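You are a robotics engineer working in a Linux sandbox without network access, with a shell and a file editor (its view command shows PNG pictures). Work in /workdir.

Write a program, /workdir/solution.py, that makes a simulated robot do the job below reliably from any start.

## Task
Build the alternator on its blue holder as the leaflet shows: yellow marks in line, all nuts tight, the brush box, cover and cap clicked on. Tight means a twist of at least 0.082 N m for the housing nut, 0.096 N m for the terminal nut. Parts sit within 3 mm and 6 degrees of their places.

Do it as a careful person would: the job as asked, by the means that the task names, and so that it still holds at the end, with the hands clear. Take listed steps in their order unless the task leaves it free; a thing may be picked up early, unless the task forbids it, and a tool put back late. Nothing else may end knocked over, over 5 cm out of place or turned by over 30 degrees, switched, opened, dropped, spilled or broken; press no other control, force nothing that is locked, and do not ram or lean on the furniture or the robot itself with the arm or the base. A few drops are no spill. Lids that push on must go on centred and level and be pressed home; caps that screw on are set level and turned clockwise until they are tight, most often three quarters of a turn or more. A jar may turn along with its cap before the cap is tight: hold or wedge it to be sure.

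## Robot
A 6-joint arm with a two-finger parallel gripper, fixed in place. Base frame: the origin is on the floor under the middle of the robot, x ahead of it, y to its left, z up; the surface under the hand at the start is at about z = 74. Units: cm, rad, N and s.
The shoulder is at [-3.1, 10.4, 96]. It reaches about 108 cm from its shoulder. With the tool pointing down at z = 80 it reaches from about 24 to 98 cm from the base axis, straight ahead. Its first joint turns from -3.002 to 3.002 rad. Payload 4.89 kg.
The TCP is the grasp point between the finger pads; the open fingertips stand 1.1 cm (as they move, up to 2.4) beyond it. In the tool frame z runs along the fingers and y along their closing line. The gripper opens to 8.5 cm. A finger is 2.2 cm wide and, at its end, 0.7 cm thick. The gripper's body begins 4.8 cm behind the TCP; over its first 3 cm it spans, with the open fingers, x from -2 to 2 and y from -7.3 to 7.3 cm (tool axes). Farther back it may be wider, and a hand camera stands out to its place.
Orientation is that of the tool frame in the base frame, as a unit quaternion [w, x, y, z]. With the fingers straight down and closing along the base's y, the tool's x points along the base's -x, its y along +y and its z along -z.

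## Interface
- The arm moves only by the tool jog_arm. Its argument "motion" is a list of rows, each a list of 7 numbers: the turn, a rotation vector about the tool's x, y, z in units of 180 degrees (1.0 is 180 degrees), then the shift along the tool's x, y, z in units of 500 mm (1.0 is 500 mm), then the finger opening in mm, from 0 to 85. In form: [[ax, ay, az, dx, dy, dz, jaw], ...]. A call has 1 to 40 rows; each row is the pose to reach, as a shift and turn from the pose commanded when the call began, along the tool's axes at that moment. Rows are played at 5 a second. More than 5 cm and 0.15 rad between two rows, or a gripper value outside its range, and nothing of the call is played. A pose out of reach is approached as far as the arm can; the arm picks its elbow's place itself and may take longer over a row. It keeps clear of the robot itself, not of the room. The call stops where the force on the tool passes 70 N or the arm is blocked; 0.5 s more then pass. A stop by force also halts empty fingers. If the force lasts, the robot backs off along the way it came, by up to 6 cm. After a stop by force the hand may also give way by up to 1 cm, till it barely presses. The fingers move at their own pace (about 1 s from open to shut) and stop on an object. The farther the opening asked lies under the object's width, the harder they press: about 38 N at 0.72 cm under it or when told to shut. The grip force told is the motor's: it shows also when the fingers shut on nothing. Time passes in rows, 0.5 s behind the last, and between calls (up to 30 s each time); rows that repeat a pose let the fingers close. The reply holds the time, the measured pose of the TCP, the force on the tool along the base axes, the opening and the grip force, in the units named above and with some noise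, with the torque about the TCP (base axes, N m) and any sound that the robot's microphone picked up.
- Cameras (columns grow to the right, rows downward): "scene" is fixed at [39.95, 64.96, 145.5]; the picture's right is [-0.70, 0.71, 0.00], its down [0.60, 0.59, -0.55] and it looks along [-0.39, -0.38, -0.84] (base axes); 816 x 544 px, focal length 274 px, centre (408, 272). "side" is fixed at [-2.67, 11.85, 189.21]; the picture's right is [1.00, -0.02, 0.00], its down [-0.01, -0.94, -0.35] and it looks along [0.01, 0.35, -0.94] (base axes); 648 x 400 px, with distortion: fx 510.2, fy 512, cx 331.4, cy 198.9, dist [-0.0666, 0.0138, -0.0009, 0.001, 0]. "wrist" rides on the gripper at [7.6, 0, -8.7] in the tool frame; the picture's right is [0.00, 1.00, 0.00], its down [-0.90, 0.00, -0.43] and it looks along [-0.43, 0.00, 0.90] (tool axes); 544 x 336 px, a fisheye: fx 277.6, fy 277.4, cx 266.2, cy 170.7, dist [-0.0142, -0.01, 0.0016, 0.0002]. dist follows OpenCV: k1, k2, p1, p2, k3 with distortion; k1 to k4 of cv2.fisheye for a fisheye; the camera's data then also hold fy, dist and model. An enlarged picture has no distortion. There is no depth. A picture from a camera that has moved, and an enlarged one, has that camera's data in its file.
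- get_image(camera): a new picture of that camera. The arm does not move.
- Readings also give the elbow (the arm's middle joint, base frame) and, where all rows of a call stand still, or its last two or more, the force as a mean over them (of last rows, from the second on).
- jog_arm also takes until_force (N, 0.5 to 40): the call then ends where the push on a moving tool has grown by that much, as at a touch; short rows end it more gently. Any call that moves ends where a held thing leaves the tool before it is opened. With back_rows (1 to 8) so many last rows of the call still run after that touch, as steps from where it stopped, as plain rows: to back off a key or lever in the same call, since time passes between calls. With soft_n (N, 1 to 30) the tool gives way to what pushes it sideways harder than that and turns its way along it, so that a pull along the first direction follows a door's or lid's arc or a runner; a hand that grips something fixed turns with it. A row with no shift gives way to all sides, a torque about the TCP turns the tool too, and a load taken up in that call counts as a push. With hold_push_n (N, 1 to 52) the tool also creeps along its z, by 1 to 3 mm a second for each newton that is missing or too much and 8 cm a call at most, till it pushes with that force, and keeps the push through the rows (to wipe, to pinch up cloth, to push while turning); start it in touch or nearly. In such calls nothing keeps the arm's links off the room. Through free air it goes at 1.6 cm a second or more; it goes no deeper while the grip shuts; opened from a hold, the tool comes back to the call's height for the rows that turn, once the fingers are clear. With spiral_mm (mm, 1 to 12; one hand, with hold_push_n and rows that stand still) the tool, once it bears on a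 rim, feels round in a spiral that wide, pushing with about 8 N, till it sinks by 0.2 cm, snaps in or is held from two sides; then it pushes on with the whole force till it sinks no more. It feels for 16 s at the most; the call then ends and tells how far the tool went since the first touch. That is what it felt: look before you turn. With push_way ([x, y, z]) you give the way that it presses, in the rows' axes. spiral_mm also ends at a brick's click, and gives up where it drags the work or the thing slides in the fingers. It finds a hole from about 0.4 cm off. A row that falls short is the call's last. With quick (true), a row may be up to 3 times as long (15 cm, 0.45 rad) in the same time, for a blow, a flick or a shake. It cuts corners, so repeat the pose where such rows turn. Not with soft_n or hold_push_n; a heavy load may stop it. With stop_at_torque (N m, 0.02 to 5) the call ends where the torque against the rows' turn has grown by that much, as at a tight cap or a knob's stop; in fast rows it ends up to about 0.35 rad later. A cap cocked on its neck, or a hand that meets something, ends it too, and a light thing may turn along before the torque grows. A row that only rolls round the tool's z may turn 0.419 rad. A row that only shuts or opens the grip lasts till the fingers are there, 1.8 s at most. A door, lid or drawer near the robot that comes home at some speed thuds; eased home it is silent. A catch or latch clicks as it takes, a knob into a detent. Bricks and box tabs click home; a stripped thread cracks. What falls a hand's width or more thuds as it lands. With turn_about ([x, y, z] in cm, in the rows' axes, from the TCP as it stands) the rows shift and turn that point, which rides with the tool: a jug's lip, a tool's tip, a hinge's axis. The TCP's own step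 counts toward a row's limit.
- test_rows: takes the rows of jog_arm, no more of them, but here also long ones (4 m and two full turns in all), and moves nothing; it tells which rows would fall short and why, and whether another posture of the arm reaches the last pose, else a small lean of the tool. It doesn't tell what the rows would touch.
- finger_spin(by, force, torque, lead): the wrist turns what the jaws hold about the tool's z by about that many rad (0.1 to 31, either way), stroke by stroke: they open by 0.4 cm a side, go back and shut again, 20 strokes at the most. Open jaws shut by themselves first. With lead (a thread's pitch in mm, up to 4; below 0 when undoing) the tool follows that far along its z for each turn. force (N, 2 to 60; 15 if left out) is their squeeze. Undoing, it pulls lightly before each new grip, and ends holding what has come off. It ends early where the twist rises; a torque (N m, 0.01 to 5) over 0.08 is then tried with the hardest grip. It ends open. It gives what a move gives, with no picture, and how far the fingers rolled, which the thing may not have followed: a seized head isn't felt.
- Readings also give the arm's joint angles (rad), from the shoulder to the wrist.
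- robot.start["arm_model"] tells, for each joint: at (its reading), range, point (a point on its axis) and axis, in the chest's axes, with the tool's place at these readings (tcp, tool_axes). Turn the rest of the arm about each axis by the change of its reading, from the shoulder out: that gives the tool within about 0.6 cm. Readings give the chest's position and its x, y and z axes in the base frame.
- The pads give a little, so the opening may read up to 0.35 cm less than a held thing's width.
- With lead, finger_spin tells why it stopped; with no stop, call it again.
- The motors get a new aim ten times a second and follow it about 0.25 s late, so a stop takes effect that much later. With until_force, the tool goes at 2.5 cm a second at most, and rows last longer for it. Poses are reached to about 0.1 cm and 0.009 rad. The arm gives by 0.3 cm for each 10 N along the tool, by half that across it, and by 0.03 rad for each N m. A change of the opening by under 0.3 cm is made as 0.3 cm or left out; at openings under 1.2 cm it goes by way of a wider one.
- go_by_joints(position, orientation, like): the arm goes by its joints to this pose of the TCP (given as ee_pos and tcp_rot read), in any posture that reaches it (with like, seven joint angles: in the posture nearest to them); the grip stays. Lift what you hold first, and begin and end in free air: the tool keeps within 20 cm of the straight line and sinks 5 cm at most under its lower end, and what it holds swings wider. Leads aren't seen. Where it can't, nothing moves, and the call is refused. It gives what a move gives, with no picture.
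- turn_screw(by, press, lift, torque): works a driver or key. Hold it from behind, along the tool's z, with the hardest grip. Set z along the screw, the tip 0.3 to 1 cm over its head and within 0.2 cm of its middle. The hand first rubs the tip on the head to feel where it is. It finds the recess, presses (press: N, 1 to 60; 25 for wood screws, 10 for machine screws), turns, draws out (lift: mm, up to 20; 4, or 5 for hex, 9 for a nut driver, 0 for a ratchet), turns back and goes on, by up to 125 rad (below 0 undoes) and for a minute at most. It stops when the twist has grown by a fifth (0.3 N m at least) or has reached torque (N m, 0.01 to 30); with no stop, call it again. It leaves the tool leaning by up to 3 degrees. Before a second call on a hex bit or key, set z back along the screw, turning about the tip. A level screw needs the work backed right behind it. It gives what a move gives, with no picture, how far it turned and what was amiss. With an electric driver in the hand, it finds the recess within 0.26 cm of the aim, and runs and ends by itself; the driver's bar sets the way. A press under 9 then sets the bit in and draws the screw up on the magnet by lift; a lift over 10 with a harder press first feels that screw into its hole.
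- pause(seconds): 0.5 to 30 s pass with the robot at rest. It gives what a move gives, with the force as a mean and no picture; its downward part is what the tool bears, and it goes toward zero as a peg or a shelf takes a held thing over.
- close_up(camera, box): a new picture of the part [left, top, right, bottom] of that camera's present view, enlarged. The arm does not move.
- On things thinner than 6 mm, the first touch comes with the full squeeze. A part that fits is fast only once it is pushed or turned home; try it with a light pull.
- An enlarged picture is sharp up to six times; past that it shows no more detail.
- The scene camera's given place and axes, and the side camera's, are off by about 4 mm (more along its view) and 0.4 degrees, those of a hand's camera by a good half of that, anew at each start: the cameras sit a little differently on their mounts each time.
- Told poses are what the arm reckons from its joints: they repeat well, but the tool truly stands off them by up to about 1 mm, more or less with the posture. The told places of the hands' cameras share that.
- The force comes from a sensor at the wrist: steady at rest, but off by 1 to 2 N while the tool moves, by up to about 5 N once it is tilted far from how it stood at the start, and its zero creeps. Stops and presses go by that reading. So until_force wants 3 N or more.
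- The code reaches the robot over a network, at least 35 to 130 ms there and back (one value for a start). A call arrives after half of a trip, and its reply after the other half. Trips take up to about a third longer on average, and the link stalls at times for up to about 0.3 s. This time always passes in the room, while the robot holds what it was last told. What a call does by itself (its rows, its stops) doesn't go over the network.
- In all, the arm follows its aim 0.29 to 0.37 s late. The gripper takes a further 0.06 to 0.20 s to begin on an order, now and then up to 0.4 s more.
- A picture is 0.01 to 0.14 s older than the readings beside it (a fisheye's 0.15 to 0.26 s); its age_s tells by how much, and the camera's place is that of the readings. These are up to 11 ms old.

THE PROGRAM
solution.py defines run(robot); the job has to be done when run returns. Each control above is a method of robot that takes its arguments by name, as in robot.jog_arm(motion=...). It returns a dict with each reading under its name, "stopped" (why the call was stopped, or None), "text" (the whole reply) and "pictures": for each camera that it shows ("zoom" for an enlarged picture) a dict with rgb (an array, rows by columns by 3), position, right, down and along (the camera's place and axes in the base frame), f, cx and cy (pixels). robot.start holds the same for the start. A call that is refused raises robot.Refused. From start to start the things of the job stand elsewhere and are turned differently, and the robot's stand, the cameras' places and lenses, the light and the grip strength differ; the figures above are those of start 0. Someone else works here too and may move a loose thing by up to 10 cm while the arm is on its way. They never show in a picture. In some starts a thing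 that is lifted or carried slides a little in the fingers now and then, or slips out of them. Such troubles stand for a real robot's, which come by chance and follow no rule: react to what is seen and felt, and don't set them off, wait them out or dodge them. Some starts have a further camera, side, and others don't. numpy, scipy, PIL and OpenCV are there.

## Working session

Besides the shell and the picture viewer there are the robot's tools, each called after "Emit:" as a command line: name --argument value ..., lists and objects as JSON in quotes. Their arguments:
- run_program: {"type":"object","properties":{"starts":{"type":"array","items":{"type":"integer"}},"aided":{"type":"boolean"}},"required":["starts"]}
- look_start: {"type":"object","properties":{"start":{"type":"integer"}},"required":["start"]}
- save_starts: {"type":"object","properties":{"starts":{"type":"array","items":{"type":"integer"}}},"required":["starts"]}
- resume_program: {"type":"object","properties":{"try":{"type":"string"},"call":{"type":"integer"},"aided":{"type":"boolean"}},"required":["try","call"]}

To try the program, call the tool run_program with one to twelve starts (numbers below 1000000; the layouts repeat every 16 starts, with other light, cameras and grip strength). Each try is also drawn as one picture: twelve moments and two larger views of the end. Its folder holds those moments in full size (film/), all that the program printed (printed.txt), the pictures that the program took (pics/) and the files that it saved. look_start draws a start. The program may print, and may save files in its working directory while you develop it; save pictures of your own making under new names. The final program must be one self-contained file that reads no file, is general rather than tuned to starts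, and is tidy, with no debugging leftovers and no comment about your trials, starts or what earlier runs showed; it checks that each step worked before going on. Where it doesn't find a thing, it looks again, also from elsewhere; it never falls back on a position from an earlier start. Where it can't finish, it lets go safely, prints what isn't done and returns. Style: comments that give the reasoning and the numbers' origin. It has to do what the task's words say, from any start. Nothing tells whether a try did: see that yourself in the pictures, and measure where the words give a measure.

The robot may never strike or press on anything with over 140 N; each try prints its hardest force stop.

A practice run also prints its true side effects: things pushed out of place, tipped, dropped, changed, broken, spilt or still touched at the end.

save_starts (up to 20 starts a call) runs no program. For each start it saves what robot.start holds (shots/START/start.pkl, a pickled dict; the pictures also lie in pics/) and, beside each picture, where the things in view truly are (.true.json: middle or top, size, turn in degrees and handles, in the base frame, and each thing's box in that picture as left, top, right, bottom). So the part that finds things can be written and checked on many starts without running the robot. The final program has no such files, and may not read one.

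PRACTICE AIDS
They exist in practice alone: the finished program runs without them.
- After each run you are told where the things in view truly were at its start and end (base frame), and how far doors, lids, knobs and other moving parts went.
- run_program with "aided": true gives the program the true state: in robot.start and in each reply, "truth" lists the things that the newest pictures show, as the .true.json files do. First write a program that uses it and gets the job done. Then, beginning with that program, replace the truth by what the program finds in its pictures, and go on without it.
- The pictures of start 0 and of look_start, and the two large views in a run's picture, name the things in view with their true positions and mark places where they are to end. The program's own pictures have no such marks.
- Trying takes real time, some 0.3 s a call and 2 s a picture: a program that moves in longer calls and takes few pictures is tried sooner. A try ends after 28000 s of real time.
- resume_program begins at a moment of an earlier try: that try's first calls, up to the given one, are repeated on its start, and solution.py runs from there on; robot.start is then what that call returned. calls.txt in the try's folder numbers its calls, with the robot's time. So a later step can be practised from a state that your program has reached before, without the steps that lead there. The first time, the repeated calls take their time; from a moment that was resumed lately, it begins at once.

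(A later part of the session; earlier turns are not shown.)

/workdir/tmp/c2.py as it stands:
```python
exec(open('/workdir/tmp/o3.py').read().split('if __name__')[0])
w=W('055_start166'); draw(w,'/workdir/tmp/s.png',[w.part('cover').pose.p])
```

Emit:
run_program --starts '[170,171,172,173,174,175,176,177,178,179,180,181]'

```text
start 170: the program ran to its end; ended at 1394 s after 755 calls; force stops 0; side effects: none; picture: runs/059_start170/film.png
truly, at the start (base frame, cm): drive end housing middle [17.7, 46.8, 78.9], turned 28.0 degrees; large bearing middle [54.5, 35.7, 74.5], turned 78.0 degrees; wound stator middle [5.2, 65.5, 76.2], turned 3.0 degrees; small rotor middle [49.2, 58.7, 80.9], turned 70.0 degrees; small bearing middle [35.6, 61.1, 74.4], turned 170.0 degrees; bearing sleeve middle [37.9, 37.8, 74.5], turned -36.0 degrees; slip ring housing middle [27.8, 81.3, 79.0], turned 116.0 degrees; small rectifier middle [65.1, 42.3, 75.0], turned 136.0 degrees; blue regulator middle [29.8, 35.7, 75.0], turned -171.0 degrees; terminal bush middle [85.7, 28.3, 75.2], turned -107.0 degrees; housing nut middle [72.0, 35.0, 74.5], turned 52.0 degrees; housing nut middle [73.7, 38.3, 74.5], turned -11.0 degrees; housing nut middle [60.0, 20.5, 74.5], turned -167.0 degrees; housing nut middle [49.4, 21.6, 74.5], turned 59.0 degrees; brush box middle [62.0, 27.5, 75.0], turned -132.0 degrees; end cover middle [56.5, 2.0, 76.3], turned -126.0 degrees
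truly, at the end (base frame, cm): drive end housing middle [45.6, 48.7, 82.5], turned -45.0 degrees; large bearing middle [45.4, 48.8, 78.6], turned 110.0 degrees; wound stator middle [45.4, 48.9, 81.8], turned -42.0 degrees; small rotor middle [45.4, 48.8, 81.9], turned 52.0 degrees; small bearing middle [45.4, 48.9, 85.0], turned 171.0 degrees; bearing sleeve middle [45.4, 48.9, 85.0], turned -38.0 degrees; slip ring housing middle [45.4, 48.9, 87.5], turned -45.0 degrees; small rectifier middle [46.3, 49.8, 87.1], turned -45.0 degrees; blue regulator middle [42.9, 46.3, 87.1], turned 135.0 degrees; terminal bush middle [46.8, 45.6, 89.2], turned -54.0 degrees; housing nut middle [46.2, 42.8, 86.6], turned 58.0 degrees; housing nut middle [39.3, 49.6, 86.6], turned 101.0 degrees; housing nut middle [45.4, 55.0, 86.6], turned -92.0 degrees; housing nut middle [51.6, 48.9, 86.6], turned -79.0 degrees; brush box middle [44.9, 48.4, 88.2], turned -46.0 degrees; end cover middle [45.4, 48.9, 88.4], turned -45.0 degrees
Done: drive end housing.
Done: large bearing.
Done: stator.
Done: rotor.
Done: small bearing.
Trying again: the sleeve is not where it was.
Done: sleeve.
Done: slip ring housing.
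Done: housing nut.
Done: regulator.
Done: rectifier.
Done: brush box.
Done: cover.
Done: bush.
Done: terminal nut.
Done: cap.
The alternator is built.

start 171: the program ran to its end; ended at 1393 s after 767 calls; force stops 0; side effects: none; picture: runs/059_start171/film.png
truly, at the start (base frame, cm): drive end housing middle [52.3, 11.8, 78.9], turned 83.0 degrees; large bearing middle [52.2, -1.4, 74.5], turned -14.0 degrees; wound stator middle [47.7, 33.3, 76.2], turned 15.0 degrees; small rotor middle [65.8, 15.4, 80.9], turned 8.0 degrees; small bearing middle [49.7, -50.5, 74.4], turned 56.0 degrees; bearing sleeve middle [38.7, -3.8, 74.5], turned -116.0 degrees; slip ring housing middle [70.2, 29.4, 79.0], turned 160.0 degrees; small rectifier middle [70.3, -31.6, 75.0], turned 8.0 degrees; blue regulator middle [53.4, -19.8, 75.0], turned 71.0 degrees; terminal bush middle [49.3, -37.7, 75.2], turned 81.0 degrees; housing nut middle [62.6, -36.9, 74.5], turned 175.0 degrees; housing nut middle [54.9, -25.9, 74.5], turned -110.0 degrees; housing nut middle [43.2, -11.3, 74.5], turned 102.0 degrees; housing nut middle [49.9, -12.5, 74.5], turned -111.0 degrees; brush box middle [62.7, -48.7, 75.0], turned -72.0 degrees; end cover middle [78.2, -44.7, 76.3], turned -125.0 degrees
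truly, at the end (base frame, cm): drive end housing middle [61.7, -7.8, 82.5], turned -90.0 degrees; large bearing middle [61.7, -7.6, 78.6], turned -9.0 degrees; wound stator middle [61.7, -7.6, 81.8], turned -30.0 degrees; small rotor middle [61.7, -7.6, 81.9], turned -22.0 degrees; small bearing middle [61.7, -7.6, 85.0], turned 86.0 degrees; bearing sleeve middle [61.7, -7.6, 85.0], turned -131.0 degrees; slip ring housing middle [61.8, -7.6, 87.5], turned -90.0 degrees; small rectifier middle [63.0, -7.6, 87.1], turned -90.0 degrees; blue regulator middle [58.1, -7.6, 87.1], turned 90.0 degrees; terminal bush middle [60.4, -10.9, 89.2], turned 104.0 degrees; housing nut middle [57.9, -12.4, 86.6], turned -172.0 degrees; housing nut middle [57.9, -2.7, 86.6], turned -32.0 degrees; housing nut middle [66.1, -3.2, 86.6], turned 145.0 degrees; housing nut middle [66.0, -11.9, 86.6], turned -50.0 degrees; brush box middle [61.1, -7.6, 88.2], turned -89.0 degrees; end cover middle [61.8, -7.6, 88.4], turned -90.0 degrees
Trying again: the fingers did not get the large bearing.
Trying again: the large bearing is not where it was.
Done: drive end housing.
Done: large bearing.
Done: stator.
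Done: rotor.
Done: small bearing.
Done: sleeve.
Done: slip ring housing.
Done: housing nut.
Done: regulator.
Done: rectifier.
Done: brush box.
Done: cover.
Done: bush.
Done: terminal nut.
Done: cap.
The alternator is built.

start 172: the program ran to its end; ended at 1406 s after 774 calls; force stops 0; side effects: none; picture: runs/059_start172/film.png
truly, at the start (base frame, cm): drive end housing middle [44.6, 23.7, 78.9], turned -3.0 degrees; large bearing middle [66.4, 7.5, 74.5], turned -110.0 degrees; wound stator middle [35.8, 78.4, 76.2], turned -154.0 degrees; small rotor middle [29.2, 57.4, 80.9], turned 112.0 degrees; small bearing middle [66.3, 19.6, 74.4], turned 119.0 degrees; bearing sleeve middle [78.8, 3.1, 74.5], turned -38.0 degrees; slip ring housing middle [34.3, 42.6, 79.0], turned 58.0 degrees; small rectifier middle [73.6, 32.4, 75.0], turned -90.0 degrees; blue regulator middle [63.6, 24.9, 75.0], turned -114.0 degrees; terminal bush middle [73.6, 1.2, 75.2], turned -155.0 degrees; housing nut middle [57.4, 49.7, 74.5], turned -144.0 degrees; housing nut middle [61.0, 46.1, 74.5], turned 67.0 degrees; housing nut middle [65.3, 14.2, 74.5], turned -90.0 degrees; housing nut middle [83.4, 30.4, 74.5], turned 65.0 degrees; brush box middle [73.9, 15.6, 75.0], turned -168.0 degrees; end cover middle [91.9, 20.4, 76.3], turned 126.0 degrees
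truly, at the end (base frame, cm): drive end housing middle [56.2, 38.1, 82.5], turned -45.0 degrees; large bearing middle [56.0, 38.4, 78.6], turned -83.0 degrees; wound stator middle [56.0, 38.3, 81.8], turned 177.0 degrees; small rotor middle [56.0, 38.4, 81.9], turned 90.0 degrees; small bearing middle [56.0, 38.3, 85.0], turned 149.0 degrees; bearing sleeve middle [56.0, 38.4, 85.0], turned 37.0 degrees; slip ring housing middle [56.1, 38.4, 87.5], turned -46.0 degrees; small rectifier middle [57.0, 39.3, 87.1], turned -45.0 degrees; blue regulator middle [53.5, 35.9, 87.1], turned -45.0 degrees; terminal bush middle [57.5, 35.1, 89.2], turned -132.0 degrees; housing nut middle [62.2, 38.3, 86.6], turned 16.0 degrees; housing nut middle [56.1, 44.5, 86.6], turned 64.0 degrees; housing nut middle [56.7, 32.2, 86.6], turned -131.0 degrees; housing nut middle [49.9, 39.1, 86.6], turned 150.0 degrees; brush box middle [55.6, 37.9, 88.2], turned -45.0 degrees; end cover middle [56.1, 38.4, 88.4], turned -45.0 degrees
Done: drive end housing.
Done: large bearing.
Done: stator.
Done: rotor.
Done: small bearing.
Done: sleeve.
Done: slip ring housing.
Done: housing nut.
Done: regulator.
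Done: rectifier.
Done: brush box.
Done: cover.
Done: bush.
Done: terminal nut.
Done: cap.
The alternator is built.

start 173: the program ran to its end; ended at 1487 s after 825 calls; force stops 0; side effects: none; picture: runs/059_start173/film.png
truly, at the start (base frame, cm): drive end housing middle [24.0, 65.4, 78.9], turned 85.0 degrees; large bearing middle [33.2, 42.7, 74.5], turned -147.0 degrees; wound stator middle [1.7, 69.9, 76.2], turned 108.0 degrees; small rotor middle [42.1, 49.3, 80.9], turned 137.0 degrees; small bearing middle [93.9, 41.7, 74.4], turned -98.0 degrees; bearing sleeve middle [26.9, 47.5, 74.5], turned 22.0 degrees; slip ring housing middle [37.4, 86.5, 79.0], turned 116.0 degrees; small rectifier middle [65.9, 42.7, 75.0], turned -154.0 degrees; blue regulator middle [49.8, 16.4, 75.0], turned -3.0 degrees; terminal bush middle [52.9, 34.3, 75.2], turned -63.0 degrees; housing nut middle [56.5, 62.3, 74.5], turned 158.0 degrees; housing nut middle [76.6, 21.0, 74.5], turned 153.0 degrees; housing nut middle [56.8, 45.2, 74.5], turned 142.0 degrees; housing nut middle [58.6, 27.2, 74.5], turned 61.0 degrees; brush box middle [47.7, 37.4, 75.0], turned 97.0 degrees; end cover middle [80.1, 38.8, 76.3], turned -62.0 degrees
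truly, at the end (base frame, cm): drive end housing middle [49.1, 52.2, 82.5], turned -45.0 degrees; large bearing middle [48.9, 52.4, 78.6], turned -144.0 degrees; wound stator middle [48.9, 52.5, 81.8], turned 65.0 degrees; small rotor middle [48.9, 52.5, 81.9], turned 137.0 degrees; small bearing middle [48.9, 52.4, 85.0], turned -79.0 degrees; bearing sleeve middle [48.9, 52.5, 85.0], turned 7.0 degrees; slip ring housing middle [49.0, 52.5, 87.5], turned -45.0 degrees; small rectifier middle [49.8, 53.4, 87.1], turned -45.0 degrees; blue regulator middle [46.4, 49.9, 87.1], turned -45.0 degrees; terminal bush middle [50.4, 49.2, 89.2], turned -56.0 degrees; housing nut middle [48.9, 58.6, 86.6], turned -161.0 degrees; housing nut middle [49.7, 46.3, 86.6], turned 172.0 degrees; housing nut middle [42.8, 53.2, 86.6], turned -90.0 degrees; housing nut middle [55.1, 52.4, 86.6], turned -56.0 degrees; brush box middle [48.5, 52.0, 88.2], turned -45.0 degrees; end cover middle [49.0, 52.5, 88.4], turned -45.0 degrees
Trying again: the fingers did not get the housing nut.
Trying again: the housing nut is not where it was.
Done: drive end housing.
Done: large bearing.
Done: stator.
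Done: rotor.
Done: small bearing.
Done: sleeve.
Done: slip ring housing.
Done: housing nut.
Done: regulator.
Done: rectifier.
Done: brush box.
Done: cover.
Done: bush.
Done: terminal nut.
Done: cap.
The alternator is built.

start 174: the program ran to its end; ended at 1457 s after 841 calls; force stops 0; side effects: none; picture: runs/059_start174/film.png
truly, at the start (base frame, cm): drive end housing middle [41.7, 25.0, 78.9], turned -132.0 degrees; large bearing middle [69.2, 49.5, 74.5], turned 97.0 degrees; wound stator middle [42.2, 72.9, 76.2], turned -18.0 degrees; small rotor middle [54.2, 53.0, 80.9], turned 179.0 degrees; small bearing middle [56.1, 5.6, 74.4], turned -137.0 degrees; bearing sleeve middle [54.3, 11.1, 74.5], turned -30.0 degrees; slip ring housing middle [37.8, 43.7, 79.0], turned -158.0 degrees; small rectifier middle [70.9, 24.4, 75.0], turned -115.0 degrees; blue regulator middle [79.7, 11.7, 75.0], turned 74.0 degrees; terminal bush middle [92.7, 38.7, 75.2], turned 143.0 degrees; housing nut middle [47.8, 39.1, 74.5], turned 89.0 degrees; housing nut middle [68.5, -1.4, 74.5], turned 141.0 degrees; housing nut middle [72.4, 7.6, 74.5], turned 91.0 degrees; housing nut middle [54.1, 28.4, 74.5], turned -99.0 degrees; brush box middle [86.5, 13.9, 75.0], turned 75.0 degrees; end cover middle [102.3, 28.5, 76.3], turned 140.0 degrees
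truly, at the end (base frame, cm): drive end housing middle [59.7, 41.7, 82.5], turned -45.0 degrees; large bearing middle [59.5, 41.9, 78.6], turned 52.0 degrees; wound stator middle [59.5, 41.9, 81.8], turned -47.0 degrees; small rotor middle [59.6, 41.9, 81.9], turned -74.0 degrees; small bearing middle [59.6, 41.9, 85.0], turned -91.0 degrees; bearing sleeve middle [59.5, 41.9, 85.0], turned 1.0 degrees; slip ring housing middle [59.5, 41.9, 87.5], turned -46.0 degrees; small rectifier middle [60.4, 42.9, 87.1], turned -45.0 degrees; blue regulator middle [57.1, 39.3, 87.1], turned 135.0 degrees; terminal bush middle [61.0, 38.6, 89.2], turned 154.0 degrees; housing nut middle [53.4, 42.7, 86.6], turned -107.0 degrees; housing nut middle [60.2, 35.8, 86.6], turned 107.0 degrees; housing nut middle [59.5, 48.0, 86.6], turned 121.0 degrees; housing nut middle [65.7, 41.9, 86.6], turned 32.0 degrees; brush box middle [59.1, 41.4, 88.2], turned -45.0 degrees; end cover middle [59.5, 41.9, 88.4], turned -45.0 degrees
Trying again: the rotor is not where it was.
Done: drive end housing.
Done: large bearing.
Done: stator.
Done: rotor.
Done: small bearing.
Done: sleeve.
Done: slip ring housing.
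Done: housing nut.
Done: regulator.
Done: rectifier.
Done: brush box.
Done: cover.
Done: bush.
Done: terminal nut.
Done: cap.
The alternator is built.

start 175: the program ran to its end; ended at 1420 s after 809 calls; force stops 0; side effects: none; picture: runs/059_start175/film.png
truly, at the start (base frame, cm): drive end housing middle [36.4, 42.1, 78.9], turned -46.0 degrees; large bearing middle [46.1, 8.1, 74.5], turned -145.0 degrees; wound stator middle [19.0, 71.6, 76.2], turned 81.0 degrees; small rotor middle [20.4, 48.3, 80.9], turned 77.0 degrees; small bearing middle [50.6, 28.3, 74.4], turned -115.0 degrees; bearing sleeve middle [62.1, 41.3, 74.5], turned -43.0 degrees; slip ring housing middle [34.9, 84.8, 79.0], turned 13.0 degrees; small rectifier middle [40.6, 17.8, 75.0], turned 174.0 degrees; blue regulator middle [70.6, 12.1, 75.0], turned -83.0 degrees; terminal bush middle [59.6, -1.1, 75.2], turned -19.0 degrees; housing nut middle [67.4, 42.8, 74.5], turned 123.0 degrees; housing nut middle [56.3, 50.4, 74.5], turned 118.0 degrees; housing nut middle [68.0, 28.9, 74.5], turned -6.0 degrees; housing nut middle [68.5, 18.9, 74.5], turned -54.0 degrees; brush box middle [86.0, 54.5, 75.0], turned 13.0 degrees; end cover middle [78.7, 28.1, 76.3], turned -49.0 degrees
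truly, at the end (base frame, cm): drive end housing middle [45.6, 48.7, 82.5], turned -45.0 degrees; large bearing middle [45.4, 48.9, 78.6], turned -65.0 degrees; wound stator middle [45.4, 48.9, 81.8], turned 50.0 degrees; small rotor middle [45.4, 48.9, 81.9], turned 61.0 degrees; small bearing middle [45.4, 48.9, 85.0], turned -85.0 degrees; bearing sleeve middle [45.4, 48.9, 85.0], turned -26.0 degrees; slip ring housing middle [45.5, 48.9, 87.5], turned -45.0 degrees; small rectifier middle [46.4, 49.9, 87.1], turned -45.0 degrees; blue regulator middle [42.9, 46.5, 87.1], turned -45.0 degrees; terminal bush middle [46.8, 45.6, 89.2], turned 34.0 degrees; housing nut middle [39.3, 49.6, 86.6], turned -149.0 degrees; housing nut middle [51.6, 48.9, 86.6], turned -7.0 degrees; housing nut middle [45.4, 55.0, 86.6], turned 84.0 degrees; housing nut middle [46.2, 42.8, 86.6], turned 52.0 degrees; brush box middle [45.0, 48.4, 88.2], turned -45.0 degrees; end cover middle [45.5, 48.9, 88.4], turned -45.0 degrees
Done: drive end housing.
Trying again: the fingers did not get the large bearing.
Trying again: the large bearing is not where it was.
Done: large bearing.
Done: stator.
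Done: rotor.
Done: small bearing.
Done: sleeve.
Done: slip ring housing.
Done: housing nut.
Done: regulator.
Done: rectifier.
Done: brush box.
Done: cover.
Done: bush.
Done: terminal nut.
Done: cap.
The alternator is built.

start 176: the program ran to its end; ended at 1438 s after 768 calls; force stops 0; side effects: none; picture: runs/059_start176/film.png
truly, at the start (base frame, cm): drive end housing middle [1.6, 38.5, 78.9], turned 67.0 degrees; large bearing middle [8.3, 68.2, 74.5], turned 77.0 degrees; wound stator middle [-17.7, 52.4, 76.2], turned 0.0 degrees; small rotor middle [-31.0, 52.9, 80.9], turned -44.0 degrees; small bearing middle [33.8, 35.9, 74.4], turned 52.0 degrees; bearing sleeve middle [-11.9, 36.3, 74.5], turned 49.0 degrees; slip ring housing middle [-37.2, 73.3, 79.0], turned -137.0 degrees; small rectifier middle [28.1, 54.9, 75.0], turned -149.0 degrees; blue regulator middle [15.6, 44.1, 75.0], turned 48.0 degrees; terminal bush middle [12.7, 58.7, 75.2], turned -32.0 degrees; housing nut middle [17.0, 33.1, 74.5], turned 56.0 degrees; housing nut middle [15.8, 50.9, 74.5], turned 43.0 degrees; housing nut middle [35.4, 74.1, 74.5], turned -45.0 degrees; housing nut middle [25.9, 47.2, 74.5], turned -178.0 degrees; brush box middle [37.9, 61.5, 75.0], turned -144.0 degrees; end cover middle [32.4, 83.1, 76.3], turned 171.0 degrees
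truly, at the end (base frame, cm): drive end housing middle [2.8, 56.6, 82.5], turned 0.0 degrees; large bearing middle [2.5, 56.6, 78.6], turned 47.0 degrees; wound stator middle [2.5, 56.7, 81.8], turned -17.0 degrees; small rotor middle [2.5, 56.7, 81.9], turned -75.0 degrees; small bearing middle [2.5, 56.7, 85.0], turned 97.0 degrees; bearing sleeve middle [2.5, 56.7, 85.0], turned 34.0 degrees; slip ring housing middle [2.5, 56.7, 87.5], turned 0.0 degrees; small rectifier middle [2.5, 58.0, 87.1], turned 0.0 degrees; blue regulator middle [2.5, 53.1, 87.1], turned 0.0 degrees; terminal bush middle [5.8, 55.3, 89.2], turned -32.0 degrees; housing nut middle [-1.8, 61.0, 86.6], turned -176.0 degrees; housing nut middle [6.9, 61.0, 86.6], turned 113.0 degrees; housing nut middle [7.4, 52.9, 86.6], turned -21.0 degrees; housing nut middle [-2.3, 52.9, 86.6], turned -51.0 degrees; brush box middle [2.5, 56.0, 88.2], turned -1.0 degrees; end cover middle [2.5, 56.7, 88.4], turned 0.0 degrees
Done: drive end housing.
Done: large bearing.
Done: stator.
Done: rotor.
Done: small bearing.
Done: sleeve.
Trying again: the part slipped out of the fingers.
Done: slip ring housing.
Done: housing nut.
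Done: regulator.
Done: rectifier.
Done: brush box.
Done: cover.
Done: bush.
Done: terminal nut.
Done: cap.
The alternator is built.

start 177: the program ran to its end; ended at 1530 s after 875 calls; force stops 0; side effects: none; picture: runs/059_start177/film.png
truly, at the start (base frame, cm): drive end housing middle [26.1, 37.8, 78.9], turned -61.0 degrees; large bearing middle [77.8, 34.5, 74.5], turned 165.0 degrees; wound stator middle [26.2, 65.4, 76.2], turned -69.0 degrees; small rotor middle [41.7, 55.2, 80.9], turned -100.0 degrees; small bearing middle [46.7, 13.6, 74.4], turned 80.0 degrees; bearing sleeve middle [35.5, 44.7, 74.5], turned 162.0 degrees; slip ring housing middle [2.7, 60.9, 79.0], turned -108.0 degrees; small rectifier middle [65.0, 36.6, 75.0], turned 162.0 degrees; blue regulator middle [52.9, 57.1, 75.0], turned -38.0 degrees; terminal bush middle [60.9, 19.6, 75.2], turned -132.0 degrees; housing nut middle [60.1, 25.6, 74.5], turned 150.0 degrees; housing nut middle [89.8, 18.7, 74.5], turned -126.0 degrees; housing nut middle [33.8, 29.0, 74.5], turned 71.0 degrees; housing nut middle [66.9, 26.5, 74.5], turned -65.0 degrees; brush box middle [46.8, 33.3, 75.0], turned 112.0 degrees; end cover middle [75.9, 17.7, 76.3], turned 38.0 degrees
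truly, at the end (base frame, cm): drive end housing middle [49.2, 45.2, 82.5], turned -45.0 degrees; large bearing middle [49.0, 45.4, 78.6], turned -165.0 degrees; wound stator middle [49.0, 45.4, 81.8], turned -97.0 degrees; small rotor middle [49.0, 45.4, 81.9], turned -91.0 degrees; small bearing middle [49.0, 45.4, 85.0], turned 140.0 degrees; bearing sleeve middle [49.0, 45.4, 85.0], turned 147.0 degrees; slip ring housing middle [49.0, 45.4, 87.5], turned -45.0 degrees; small rectifier middle [49.9, 46.3, 87.1], turned -45.0 degrees; blue regulator middle [46.4, 42.9, 87.1], turned -45.0 degrees; terminal bush middle [50.4, 42.1, 89.2], turned -109.0 degrees; housing nut middle [42.9, 46.1, 86.6], turned -20.0 degrees; housing nut middle [49.7, 39.3, 86.6], turned -11.0 degrees; housing nut middle [55.1, 45.4, 86.6], turned 57.0 degrees; housing nut middle [49.0, 51.5, 86.6], turned 73.0 degrees; brush box middle [48.5, 44.9, 88.2], turned -44.0 degrees; end cover middle [49.0, 45.4, 88.4], turned -44.0 degrees
Done: drive end housing.
Done: large bearing.
Done: stator.
Done: rotor.
Done: small bearing.
Done: sleeve.
Done: slip ring housing.
Trying again: the part slipped out of the fingers.
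Done: housing nut.
Done: regulator.
Done: rectifier.
Done: brush box.
Done: cover.
Done: bush.
Done: terminal nut.
Done: cap.
The alternator is built.

start 178: the program ran to its end; ended at 1390 s after 758 calls; force stops 0; side effects: none; picture: runs/059_start178/film.png
truly, at the start (base frame, cm): drive end housing middle [59.1, 10.1, 78.9], turned -90.0 degrees; large bearing middle [40.2, -21.8, 74.5], turned -29.0 degrees; wound stator middle [40.2, 26.9, 76.2], turned 24.0 degrees; small rotor middle [35.2, 8.5, 80.9], turned -75.0 degrees; small bearing middle [39.7, -55.0, 74.4], turned -4.0 degrees; bearing sleeve middle [43.7, -49.7, 74.5], turned -14.0 degrees; slip ring housing middle [65.0, 29.8, 79.0], turned -23.0 degrees; small rectifier middle [47.5, -10.4, 75.0], turned 33.0 degrees; blue regulator middle [54.6, -32.5, 75.0], turned 150.0 degrees; terminal bush middle [61.6, -47.4, 75.2], turned -161.0 degrees; housing nut middle [58.1, -42.2, 74.5], turned -150.0 degrees; housing nut middle [49.2, -18.4, 74.5], turned -175.0 degrees; housing nut middle [50.1, -37.3, 74.5], turned -168.0 degrees; housing nut middle [63.3, -34.5, 74.5], turned -102.0 degrees; brush box middle [46.0, -28.4, 75.0], turned 123.0 degrees; end cover middle [78.6, -41.3, 76.3], turned -96.0 degrees
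truly, at the end (base frame, cm): drive end housing middle [61.7, -12.8, 82.5], turned -90.0 degrees; large bearing middle [61.7, -12.5, 78.6], turned 17.0 degrees; wound stator middle [61.7, -12.5, 81.8], turned -21.0 degrees; small rotor middle [61.7, -12.5, 81.9], turned -89.0 degrees; small bearing middle [61.7, -12.5, 85.0], turned 40.0 degrees; bearing sleeve middle [61.7, -12.5, 85.0], turned 31.0 degrees; slip ring housing middle [61.8, -12.5, 87.5], turned -91.0 degrees; small rectifier middle [63.0, -12.5, 87.1], turned -90.0 degrees; blue regulator middle [58.1, -12.5, 87.1], turned 89.0 degrees; terminal bush middle [60.3, -15.8, 89.2], turned -138.0 degrees; housing nut middle [57.9, -17.3, 86.6], turned -107.0 degrees; housing nut middle [66.1, -16.8, 86.6], turned -150.0 degrees; housing nut middle [66.1, -8.2, 86.6], turned -102.0 degrees; housing nut middle [57.9, -7.6, 86.6], turned 32.0 degrees; brush box middle [61.1, -12.5, 88.2], turned -91.0 degrees; end cover middle [61.8, -12.5, 88.4], turned -90.0 degrees
Done: drive end housing.
Done: large bearing.
Done: stator.
Done: rotor.
Done: small bearing.
Done: sleeve.
Done: slip ring housing.
Done: housing nut.
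Done: regulator.
Done: rectifier.
Done: brush box.
Done: cover.
Done: bush.
Done: terminal nut.
Done: cap.
The alternator is built.

start 179: the program ran to its end; ended at 1415 s after 759 calls; force stops 0; side effects: none; picture: runs/059_start179/film.png
truly, at the start (base frame, cm): drive end housing middle [41.0, 7.2, 78.9], turned -125.0 degrees; large bearing middle [58.8, 15.8, 74.5], turned 174.0 degrees; wound stator middle [42.8, 42.3, 76.2], turned 11.0 degrees; small rotor middle [69.2, 11.8, 81.2], turned -123.0 degrees; small bearing middle [73.4, -32.1, 74.4], turned 82.0 degrees; bearing sleeve middle [71.3, 2.2, 74.5], turned 101.0 degrees; slip ring housing middle [59.5, 34.9, 79.0], turned 64.0 degrees; small rectifier middle [67.5, -24.1, 75.0], turned -11.0 degrees; blue regulator middle [53.5, -35.2, 75.0], turned -155.0 degrees; terminal bush middle [54.5, -26.8, 75.2], turned -178.0 degrees; housing nut middle [35.1, -35.4, 74.5], turned -178.0 degrees; housing nut middle [71.3, -5.0, 74.5], turned 150.0 degrees; housing nut middle [63.7, -15.7, 74.5], turned -74.0 degrees; housing nut middle [43.2, -31.9, 74.5], turned 28.0 degrees; brush box middle [60.8, -35.2, 75.0], turned 156.0 degrees; end cover middle [75.3, -44.2, 76.3], turned -15.0 degrees
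truly, at the end (base frame, cm): drive end housing middle [61.7, -2.8, 82.5], turned -90.0 degrees; large bearing middle [61.7, -2.6, 78.6], turned 142.0 degrees; wound stator middle [61.7, -2.5, 81.8], turned -35.0 degrees; small rotor middle [61.7, -2.5, 81.9], turned -138.0 degrees; small bearing middle [61.7, -2.5, 85.0], turned 96.0 degrees; bearing sleeve middle [61.7, -2.5, 85.0], turned 110.0 degrees; slip ring housing middle [61.7, -2.5, 87.5], turned -90.0 degrees; small rectifier middle [62.9, -2.5, 87.1], turned -90.0 degrees; blue regulator middle [58.1, -2.4, 87.1], turned -90.0 degrees; terminal bush middle [60.3, -5.9, 89.2], turned -155.0 degrees; housing nut middle [57.9, -7.4, 86.6], turned -167.0 degrees; housing nut middle [57.9, 2.3, 86.6], turned -77.0 degrees; housing nut middle [66.0, -6.9, 86.6], turned -64.0 degrees; housing nut middle [66.1, 1.8, 86.6], turned 94.0 degrees; brush box middle [61.0, -2.5, 88.2], turned -90.0 degrees; end cover middle [61.7, -2.5, 88.4], turned -90.0 degrees
Done: drive end housing.
Done: large bearing.
Done: stator.
Done: rotor.
Done: small bearing.
Done: sleeve.
Done: slip ring housing.
Done: housing nut.
Done: regulator.
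Done: rectifier.
Done: brush box.
Done: cover.
Done: bush.
Done: terminal nut.
Done: cap.
The alternator is built.

start 180: the program ran to its end; ended at 1384 s after 782 calls; force stops 0; side effects: none; picture: runs/059_start180/film.png
truly, at the start (base frame, cm): drive end housing middle [26.3, 56.8, 78.9], turned -110.0 degrees; large bearing middle [35.9, 30.0, 74.5], turned 34.0 degrees; wound stator middle [8.5, 66.7, 76.2], turned 21.0 degrees; small rotor middle [43.3, 39.0, 80.9], turned 39.0 degrees; small bearing middle [34.1, 48.3, 74.4], turned 125.0 degrees; bearing sleeve middle [28.0, 40.4, 74.5], turned 32.0 degrees; slip ring housing middle [34.9, 86.1, 79.0], turned 154.0 degrees; small rectifier middle [64.6, 39.7, 75.0], turned -37.0 degrees; blue regulator middle [41.9, 21.6, 75.0], turned 125.0 degrees; terminal bush middle [33.4, 34.5, 75.2], turned 37.0 degrees; housing nut middle [72.1, 23.1, 74.5], turned 40.0 degrees; housing nut middle [50.7, 58.2, 74.5], turned 101.0 degrees; housing nut middle [51.7, 27.4, 74.5], turned 124.0 degrees; housing nut middle [58.9, 31.9, 74.5], turned 165.0 degrees; brush box middle [56.7, 14.4, 75.0], turned -92.0 degrees; end cover middle [82.9, 33.9, 76.3], turned -21.0 degrees
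truly, at the end (base frame, cm): drive end housing middle [45.6, 48.7, 82.5], turned -45.0 degrees; large bearing middle [45.4, 48.9, 78.6], turned 67.0 degrees; wound stator middle [45.4, 48.9, 81.8], turned -10.0 degrees; small rotor middle [45.5, 48.9, 81.9], turned 63.0 degrees; small bearing middle [45.4, 48.9, 85.0], turned 140.0 degrees; bearing sleeve middle [45.4, 48.9, 85.0], turned 37.0 degrees; slip ring housing middle [45.5, 48.9, 87.5], turned -45.0 degrees; small rectifier middle [46.4, 49.8, 87.1], turned -45.0 degrees; blue regulator middle [42.9, 46.3, 87.1], turned 135.0 degrees; terminal bush middle [46.9, 45.5, 89.2], turned 45.0 degrees; housing nut middle [46.2, 42.8, 86.6], turned 57.0 degrees; housing nut middle [51.6, 48.9, 86.6], turned -72.0 degrees; housing nut middle [45.4, 55.0, 86.6], turned -158.0 degrees; housing nut middle [39.3, 49.6, 86.6], turned -80.0 degrees; brush box middle [45.0, 48.4, 88.2], turned -45.0 degrees; end cover middle [45.5, 48.9, 88.4], turned -45.0 degrees
Done: drive end housing.
Done: large bearing.
Done: stator.
Done: rotor.
Done: small bearing.
Done: sleeve.
Done: slip ring housing.
Done: housing nut.
Done: regulator.
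Done: rectifier.
Done: brush box.
Done: cover.
Done: bush.
Done: terminal nut.
Done: cap.
The alternator is built.

start 181: the program ran to its end; ended at 1508 s after 840 calls; force stops 0; side effects: none; picture: runs/059_start181/film.png
truly, at the start (base frame, cm): drive end housing middle [25.7, 49.1, 78.9], turned -112.0 degrees; large bearing middle [40.1, 43.5, 74.5], turned 120.0 degrees; wound stator middle [16.0, 65.5, 76.2], turned -136.0 degrees; small rotor middle [33.1, 66.3, 80.9], turned -34.0 degrees; small bearing middle [49.9, 35.7, 74.4], turned -69.0 degrees; bearing sleeve middle [46.4, 69.3, 74.5], turned -126.0 degrees; slip ring housing middle [23.9, 91.6, 79.0], turned 107.0 degrees; small rectifier middle [58.7, 44.7, 75.0], turned -36.0 degrees; blue regulator middle [64.4, 26.0, 75.0], turned 162.0 degrees; terminal bush middle [76.2, 52.8, 75.2], turned -62.0 degrees; housing nut middle [52.0, 40.7, 74.5], turned -141.0 degrees; housing nut middle [64.9, 50.7, 74.5], turned -14.0 degrees; housing nut middle [53.7, 31.3, 74.5], turned -29.0 degrees; housing nut middle [62.8, 54.3, 74.5], turned -51.0 degrees; brush box middle [42.1, 28.4, 75.0], turned 137.0 degrees; end cover middle [85.2, 48.2, 76.3], turned -36.0 degrees
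truly, at the end (base frame, cm): drive end housing middle [45.6, 55.8, 82.5], turned -45.0 degrees; large bearing middle [45.5, 56.0, 78.6], turned 120.0 degrees; wound stator middle [45.4, 56.0, 81.8], turned -152.0 degrees; small rotor middle [45.5, 56.0, 81.9], turned -21.0 degrees; small bearing middle [45.5, 56.0, 85.0], turned -12.0 degrees; bearing sleeve middle [45.5, 56.0, 85.0], turned -126.0 degrees; slip ring housing middle [45.5, 56.0, 87.5], turned -45.0 degrees; small rectifier middle [46.3, 56.9, 87.1], turned -45.0 degrees; blue regulator middle [43.0, 53.4, 87.1], turned 135.0 degrees; terminal bush middle [46.9, 52.7, 89.2], turned -85.0 degrees; housing nut middle [51.6, 56.0, 86.6], turned 116.0 degrees; housing nut middle [45.5, 62.1, 86.6], turned 25.0 degrees; housing nut middle [46.2, 49.9, 86.6], turned -69.0 degrees; housing nut middle [39.3, 56.7, 86.6], turned 101.0 degrees; brush box middle [45.0, 55.5, 88.2], turned -46.0 degrees; end cover middle [45.5, 56.0, 88.4], turned -46.0 degrees
Done: drive end housing.
Done: large bearing.
Done: stator.
Trying again: the part slipped out of the fingers.
Done: rotor.
Trying again: the part slipped out of the fingers.
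Done: small bearing.
Done: sleeve.
Trying again: the fingers did not get the slip ring housing.
Trying again: the slip ring housing is not where it was.
Trying again: the part slipped out of the fingers.
Done: slip ring housing.
Done: housing nut.
Trying again: the regulator stopped 0.3 cm short of its seat.
Done: regulator.
Done: rectifier.
Done: brush box.
Done: cover.
Done: bush.
Done: terminal nut.
Done: cap.
The alternator is built.
```

```bash
cd /workdir; cmp solution.py old/final_2105.py && echo same; ls runs/059_start170; ls runs/059_start170/film; ls runs/059_start170/pics | tail -8; tail -14 runs/059_start170/calls.txt | cut -c1-200; cat dev/ps.py
```

```text
same
calls.txt
film
film.png
pics
printed.txt
solution.py
00_0s.png
01_44s.png
02_107s.png
03_151s.png
04_211s.png
05_305s.png
06_477s.png
07_669s.png
08_827s.png
09_969s.png
10_1199s.png
11_1394s.png
798_zoom.json
798_zoom.png
801_zoom.json
801_zoom.png
808_zoom.json
808_zoom.png
811_zoom.json
811_zoom.png
742 1377.8 s close_up
743 1380.2 s jog_arm
744 1381.2 s jog_arm
745 1383.1 s jog_arm
746 1384.5 s jog_arm
747 1386.8 s jog_arm
748 1387.9 s pause
749 1387.9 s close_up
750 1389.9 s jog_arm
751 1390.9 s pause
752 1391.0 s close_up
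753 1392.2 s jog_arm
754 1393.2 s jog_arm
755 1394.3 s jog_arm
import sys, cv2, numpy as np
# ps.py dir cols size n1 n2 ...
d, cols, size = sys.argv[1], int(sys.argv[2]), int(sys.argv[3])
ims = []
for n in sys.argv[4:]:
    im = cv2.imread(f"runs/{d}/pics/{int(n):03d}_zoom.png")[::-1, ::-1]
    s = size / max(im.shape[:2]); im = cv2.resize(im, None, fx=s, fy=s, interpolation=cv2.INTER_AREA)
    c = np.zeros((size, size, 3), np.uint8); c[:im.shape[0], :im.shape[1]] = im[:size, :size]
    cv2.putText(c, n, (4, 16), 0, 0.55, (0, 255, 255), 1); ims.append(c)
while len(ims) % cols: ims.append(np.zeros_like(ims[0]))
cv2.imwrite("tmp/s.png", np.vstack([np.hstack(ims[k:k + cols]) for k in range(0, len(ims), cols)]))
```

```bash
cd /workdir; cat > tmp/caps.py <<'EOF'
import sys, glob, cv2, numpy as np
ims=[]
for d in sorted(glob.glob(f'/workdir/runs/{sys.argv[1]}_start*')):
    f=sorted(glob.glob(d+'/pics/*_zoom.png'), key=lambda s:int(s.split('/')[-1].split('_')[0]))[-1]
    im=cv2.imread(f)[::-1,::-1]; s=330/max(im.shape[:2]); im=cv2.resize(im,None,fx=s,fy=s,interpolation=cv2.INTER_AREA)
    c=np.zeros((330,330,3),np.uint8); c[:im.shape[0],:im.shape[1]]=im[:330,:330]
    cv2.putText(c,d.split('start')[-1],(4,18),0,0.6,(0,255,255),2); ims.append(c)
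while len(ims)%4: ims.append(np.zeros_like(ims[0]))
cv2.imwrite('/workdir/tmp/s.png',np.vstack([np.hstack(ims[k:k+4]) for k in range(0,len(ims),4)]))
EOF
python3 tmp/caps.py 059; cat runs/059_start181/printed.txt | tail -12 | cut -c1-400
```

```text
Trying again: the part slipped out of the fingers.
Done: slip ring housing.
Done: housing nut.
Trying again: the regulator stopped 0.3 cm short of its seat.
Done: regulator.
Done: rectifier.
Done: brush box.
Done: cover.
Done: bush.
Done: terminal nut.
Done: cap.
The alternator is built.
```

View /workdir/tmp/s.png

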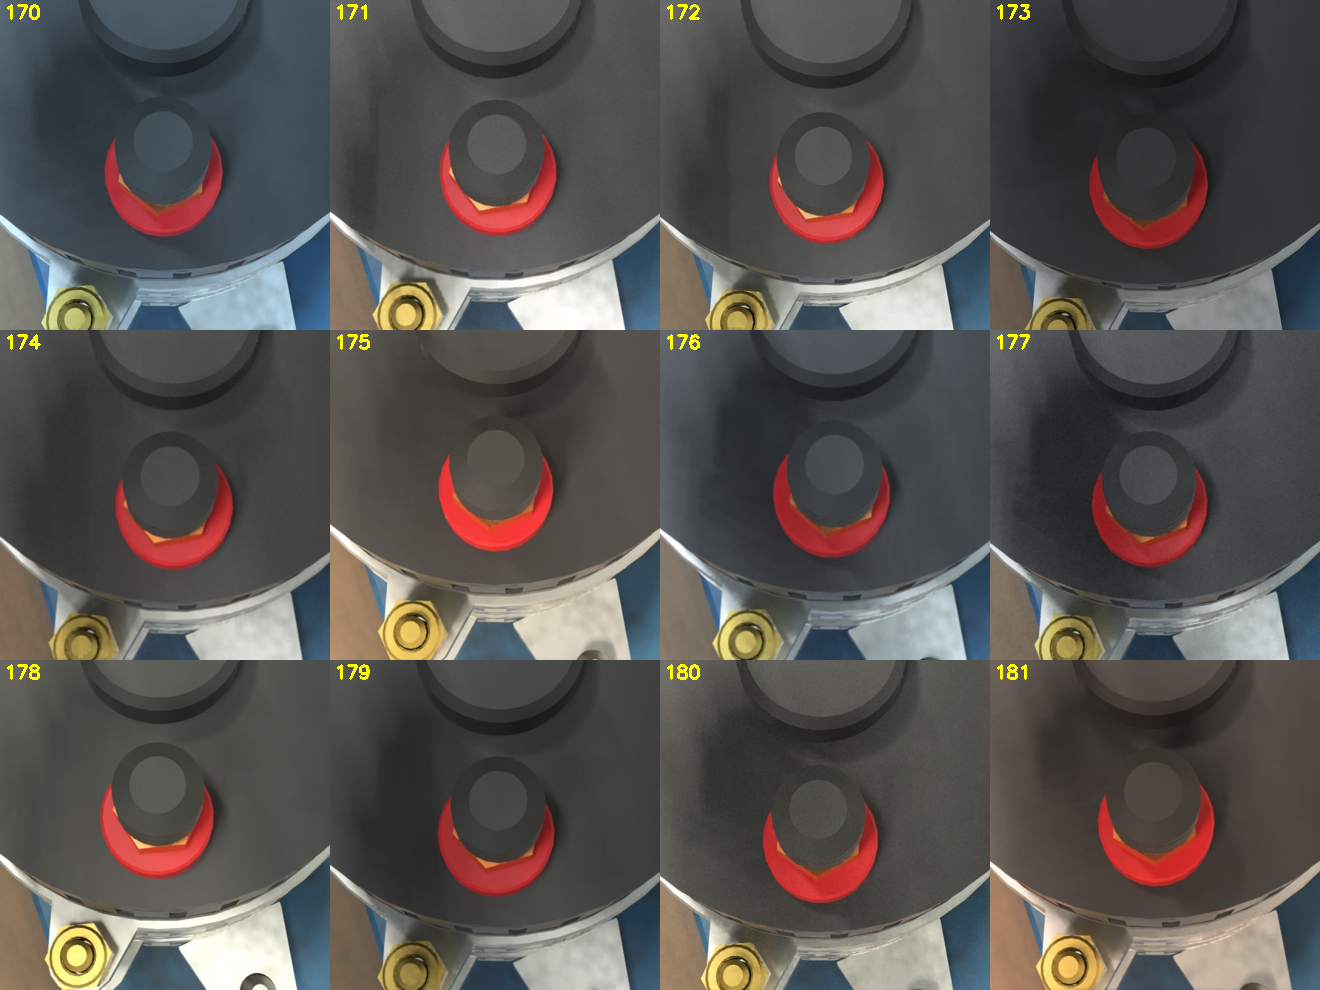

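View /workdir/runs/059_start181/film.png

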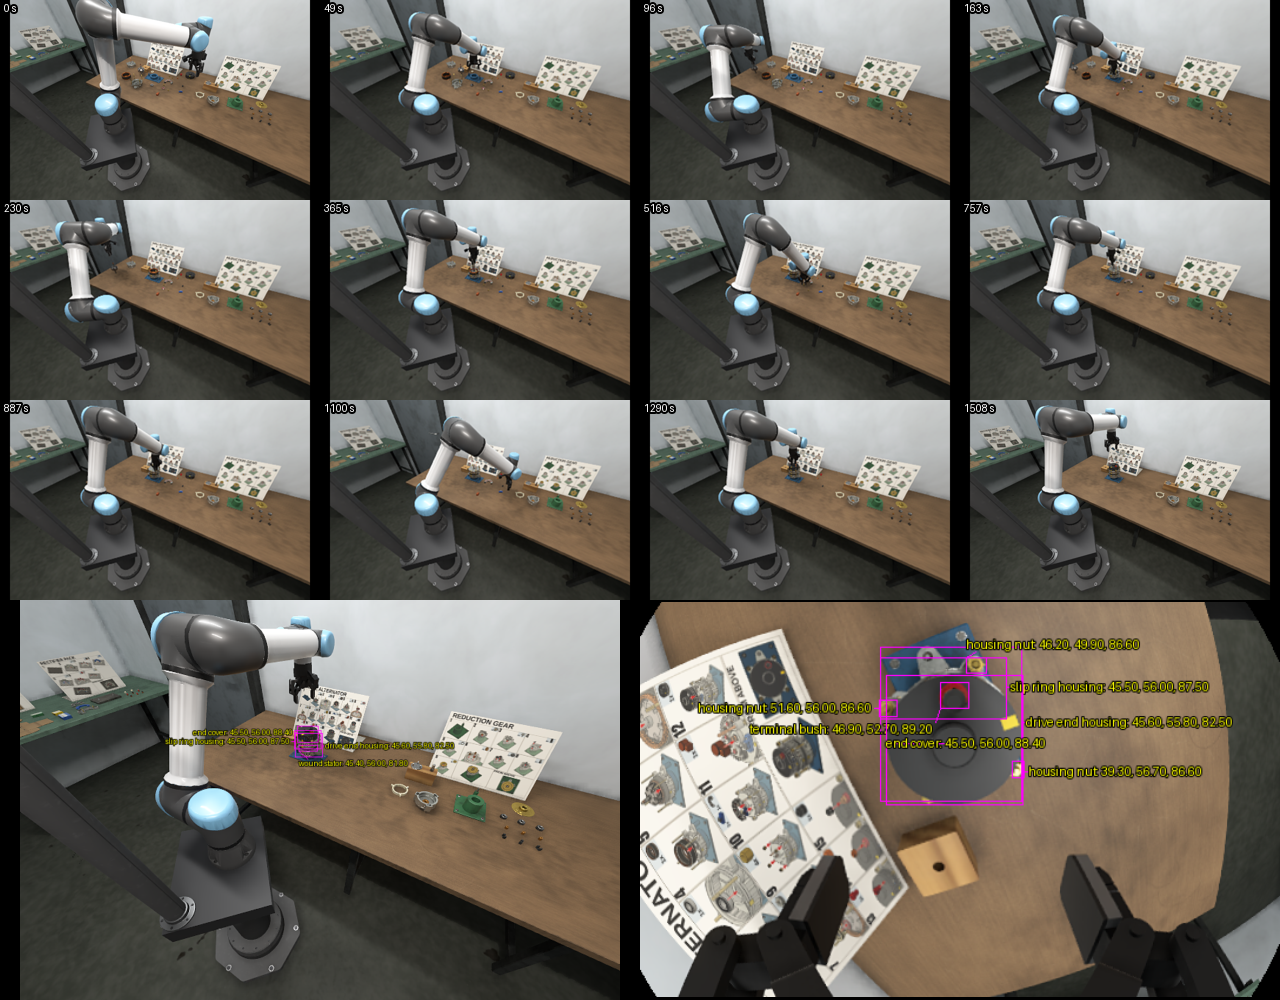

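```bash
cd /workdir; for d in runs/059_start*; do cmp -s solution.py $d/solution.py && echo -n "same "; done; echo; grep -n -E "^(import|from) " solution.py; grep -n -E "open\(|pickle|imread|imwrite|np\.load|truth|#D|say\(|Spy|checkpoint" solution.py; sed -n 1,30p solution.py; echo; cat runs/059_start*/printed.txt | grep -E "Trying|Left|Stopped|Looking" | sort | uniq -c; grep -l "slipped" runs/059_start*/printed.txt; grep -l -E "not where it was" runs/059_start*/printed.txt | wc -l
```

```text
same same same same same same same same same same same same 
7:import contextlib
8:import functools
9:import itertools
10:import math
12:import cv2
13:import numpy as np
14:from scipy.spatial.distance import cdist
15:from scipy.spatial.transform import Rotation
"""Builds the small alternator on its blue holder, in the leaflet's order.

Units are cm, rad and N.  Each part has a frame of its own: the origin lies on its axis at the
height of its foot, and once it is built in, its yellow mark points along -y and the holder's
thick pin stands on +x.  All sizes were measured on enlarged pictures of the parts.
"""
import contextlib
import functools
import itertools
import math

import cv2
import numpy as np
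from scipy.spatial.distance import cdist
from scipy.spatial.transform import Rotation

PI = math.pi
UP = np.array([0.0, 0.0, 1.0])


def wrap(angle):
    return (angle + PI) % (2 * PI) - PI


def turn(vector):
    return Rotation.from_rotvec(vector).as_matrix()


def rotvec(matrix):
    return Rotation.from_matrix(matrix).as_rotvec()

      1 Trying again: the fingers did not get the housing nut.
      2 Trying again: the fingers did not get the large bearing.
      1 Trying again: the fingers did not get the slip ring housing.
      1 Trying again: the housing nut is not where it was.
      2 Trying again: the large bearing is not where it was.
      5 Trying again: the part slipped out of the fingers.
      1 Trying again: the regulator stopped 0.3 cm short of its seat.
      1 Trying again: the rotor is not where it was.
      1 Trying again: the sleeve is not where it was.
      1 Trying again: the slip ring housing is not where it was.
runs/059_start176/printed.txt
runs/059_start177/printed.txt
runs/059_start181/printed.txt
6
```

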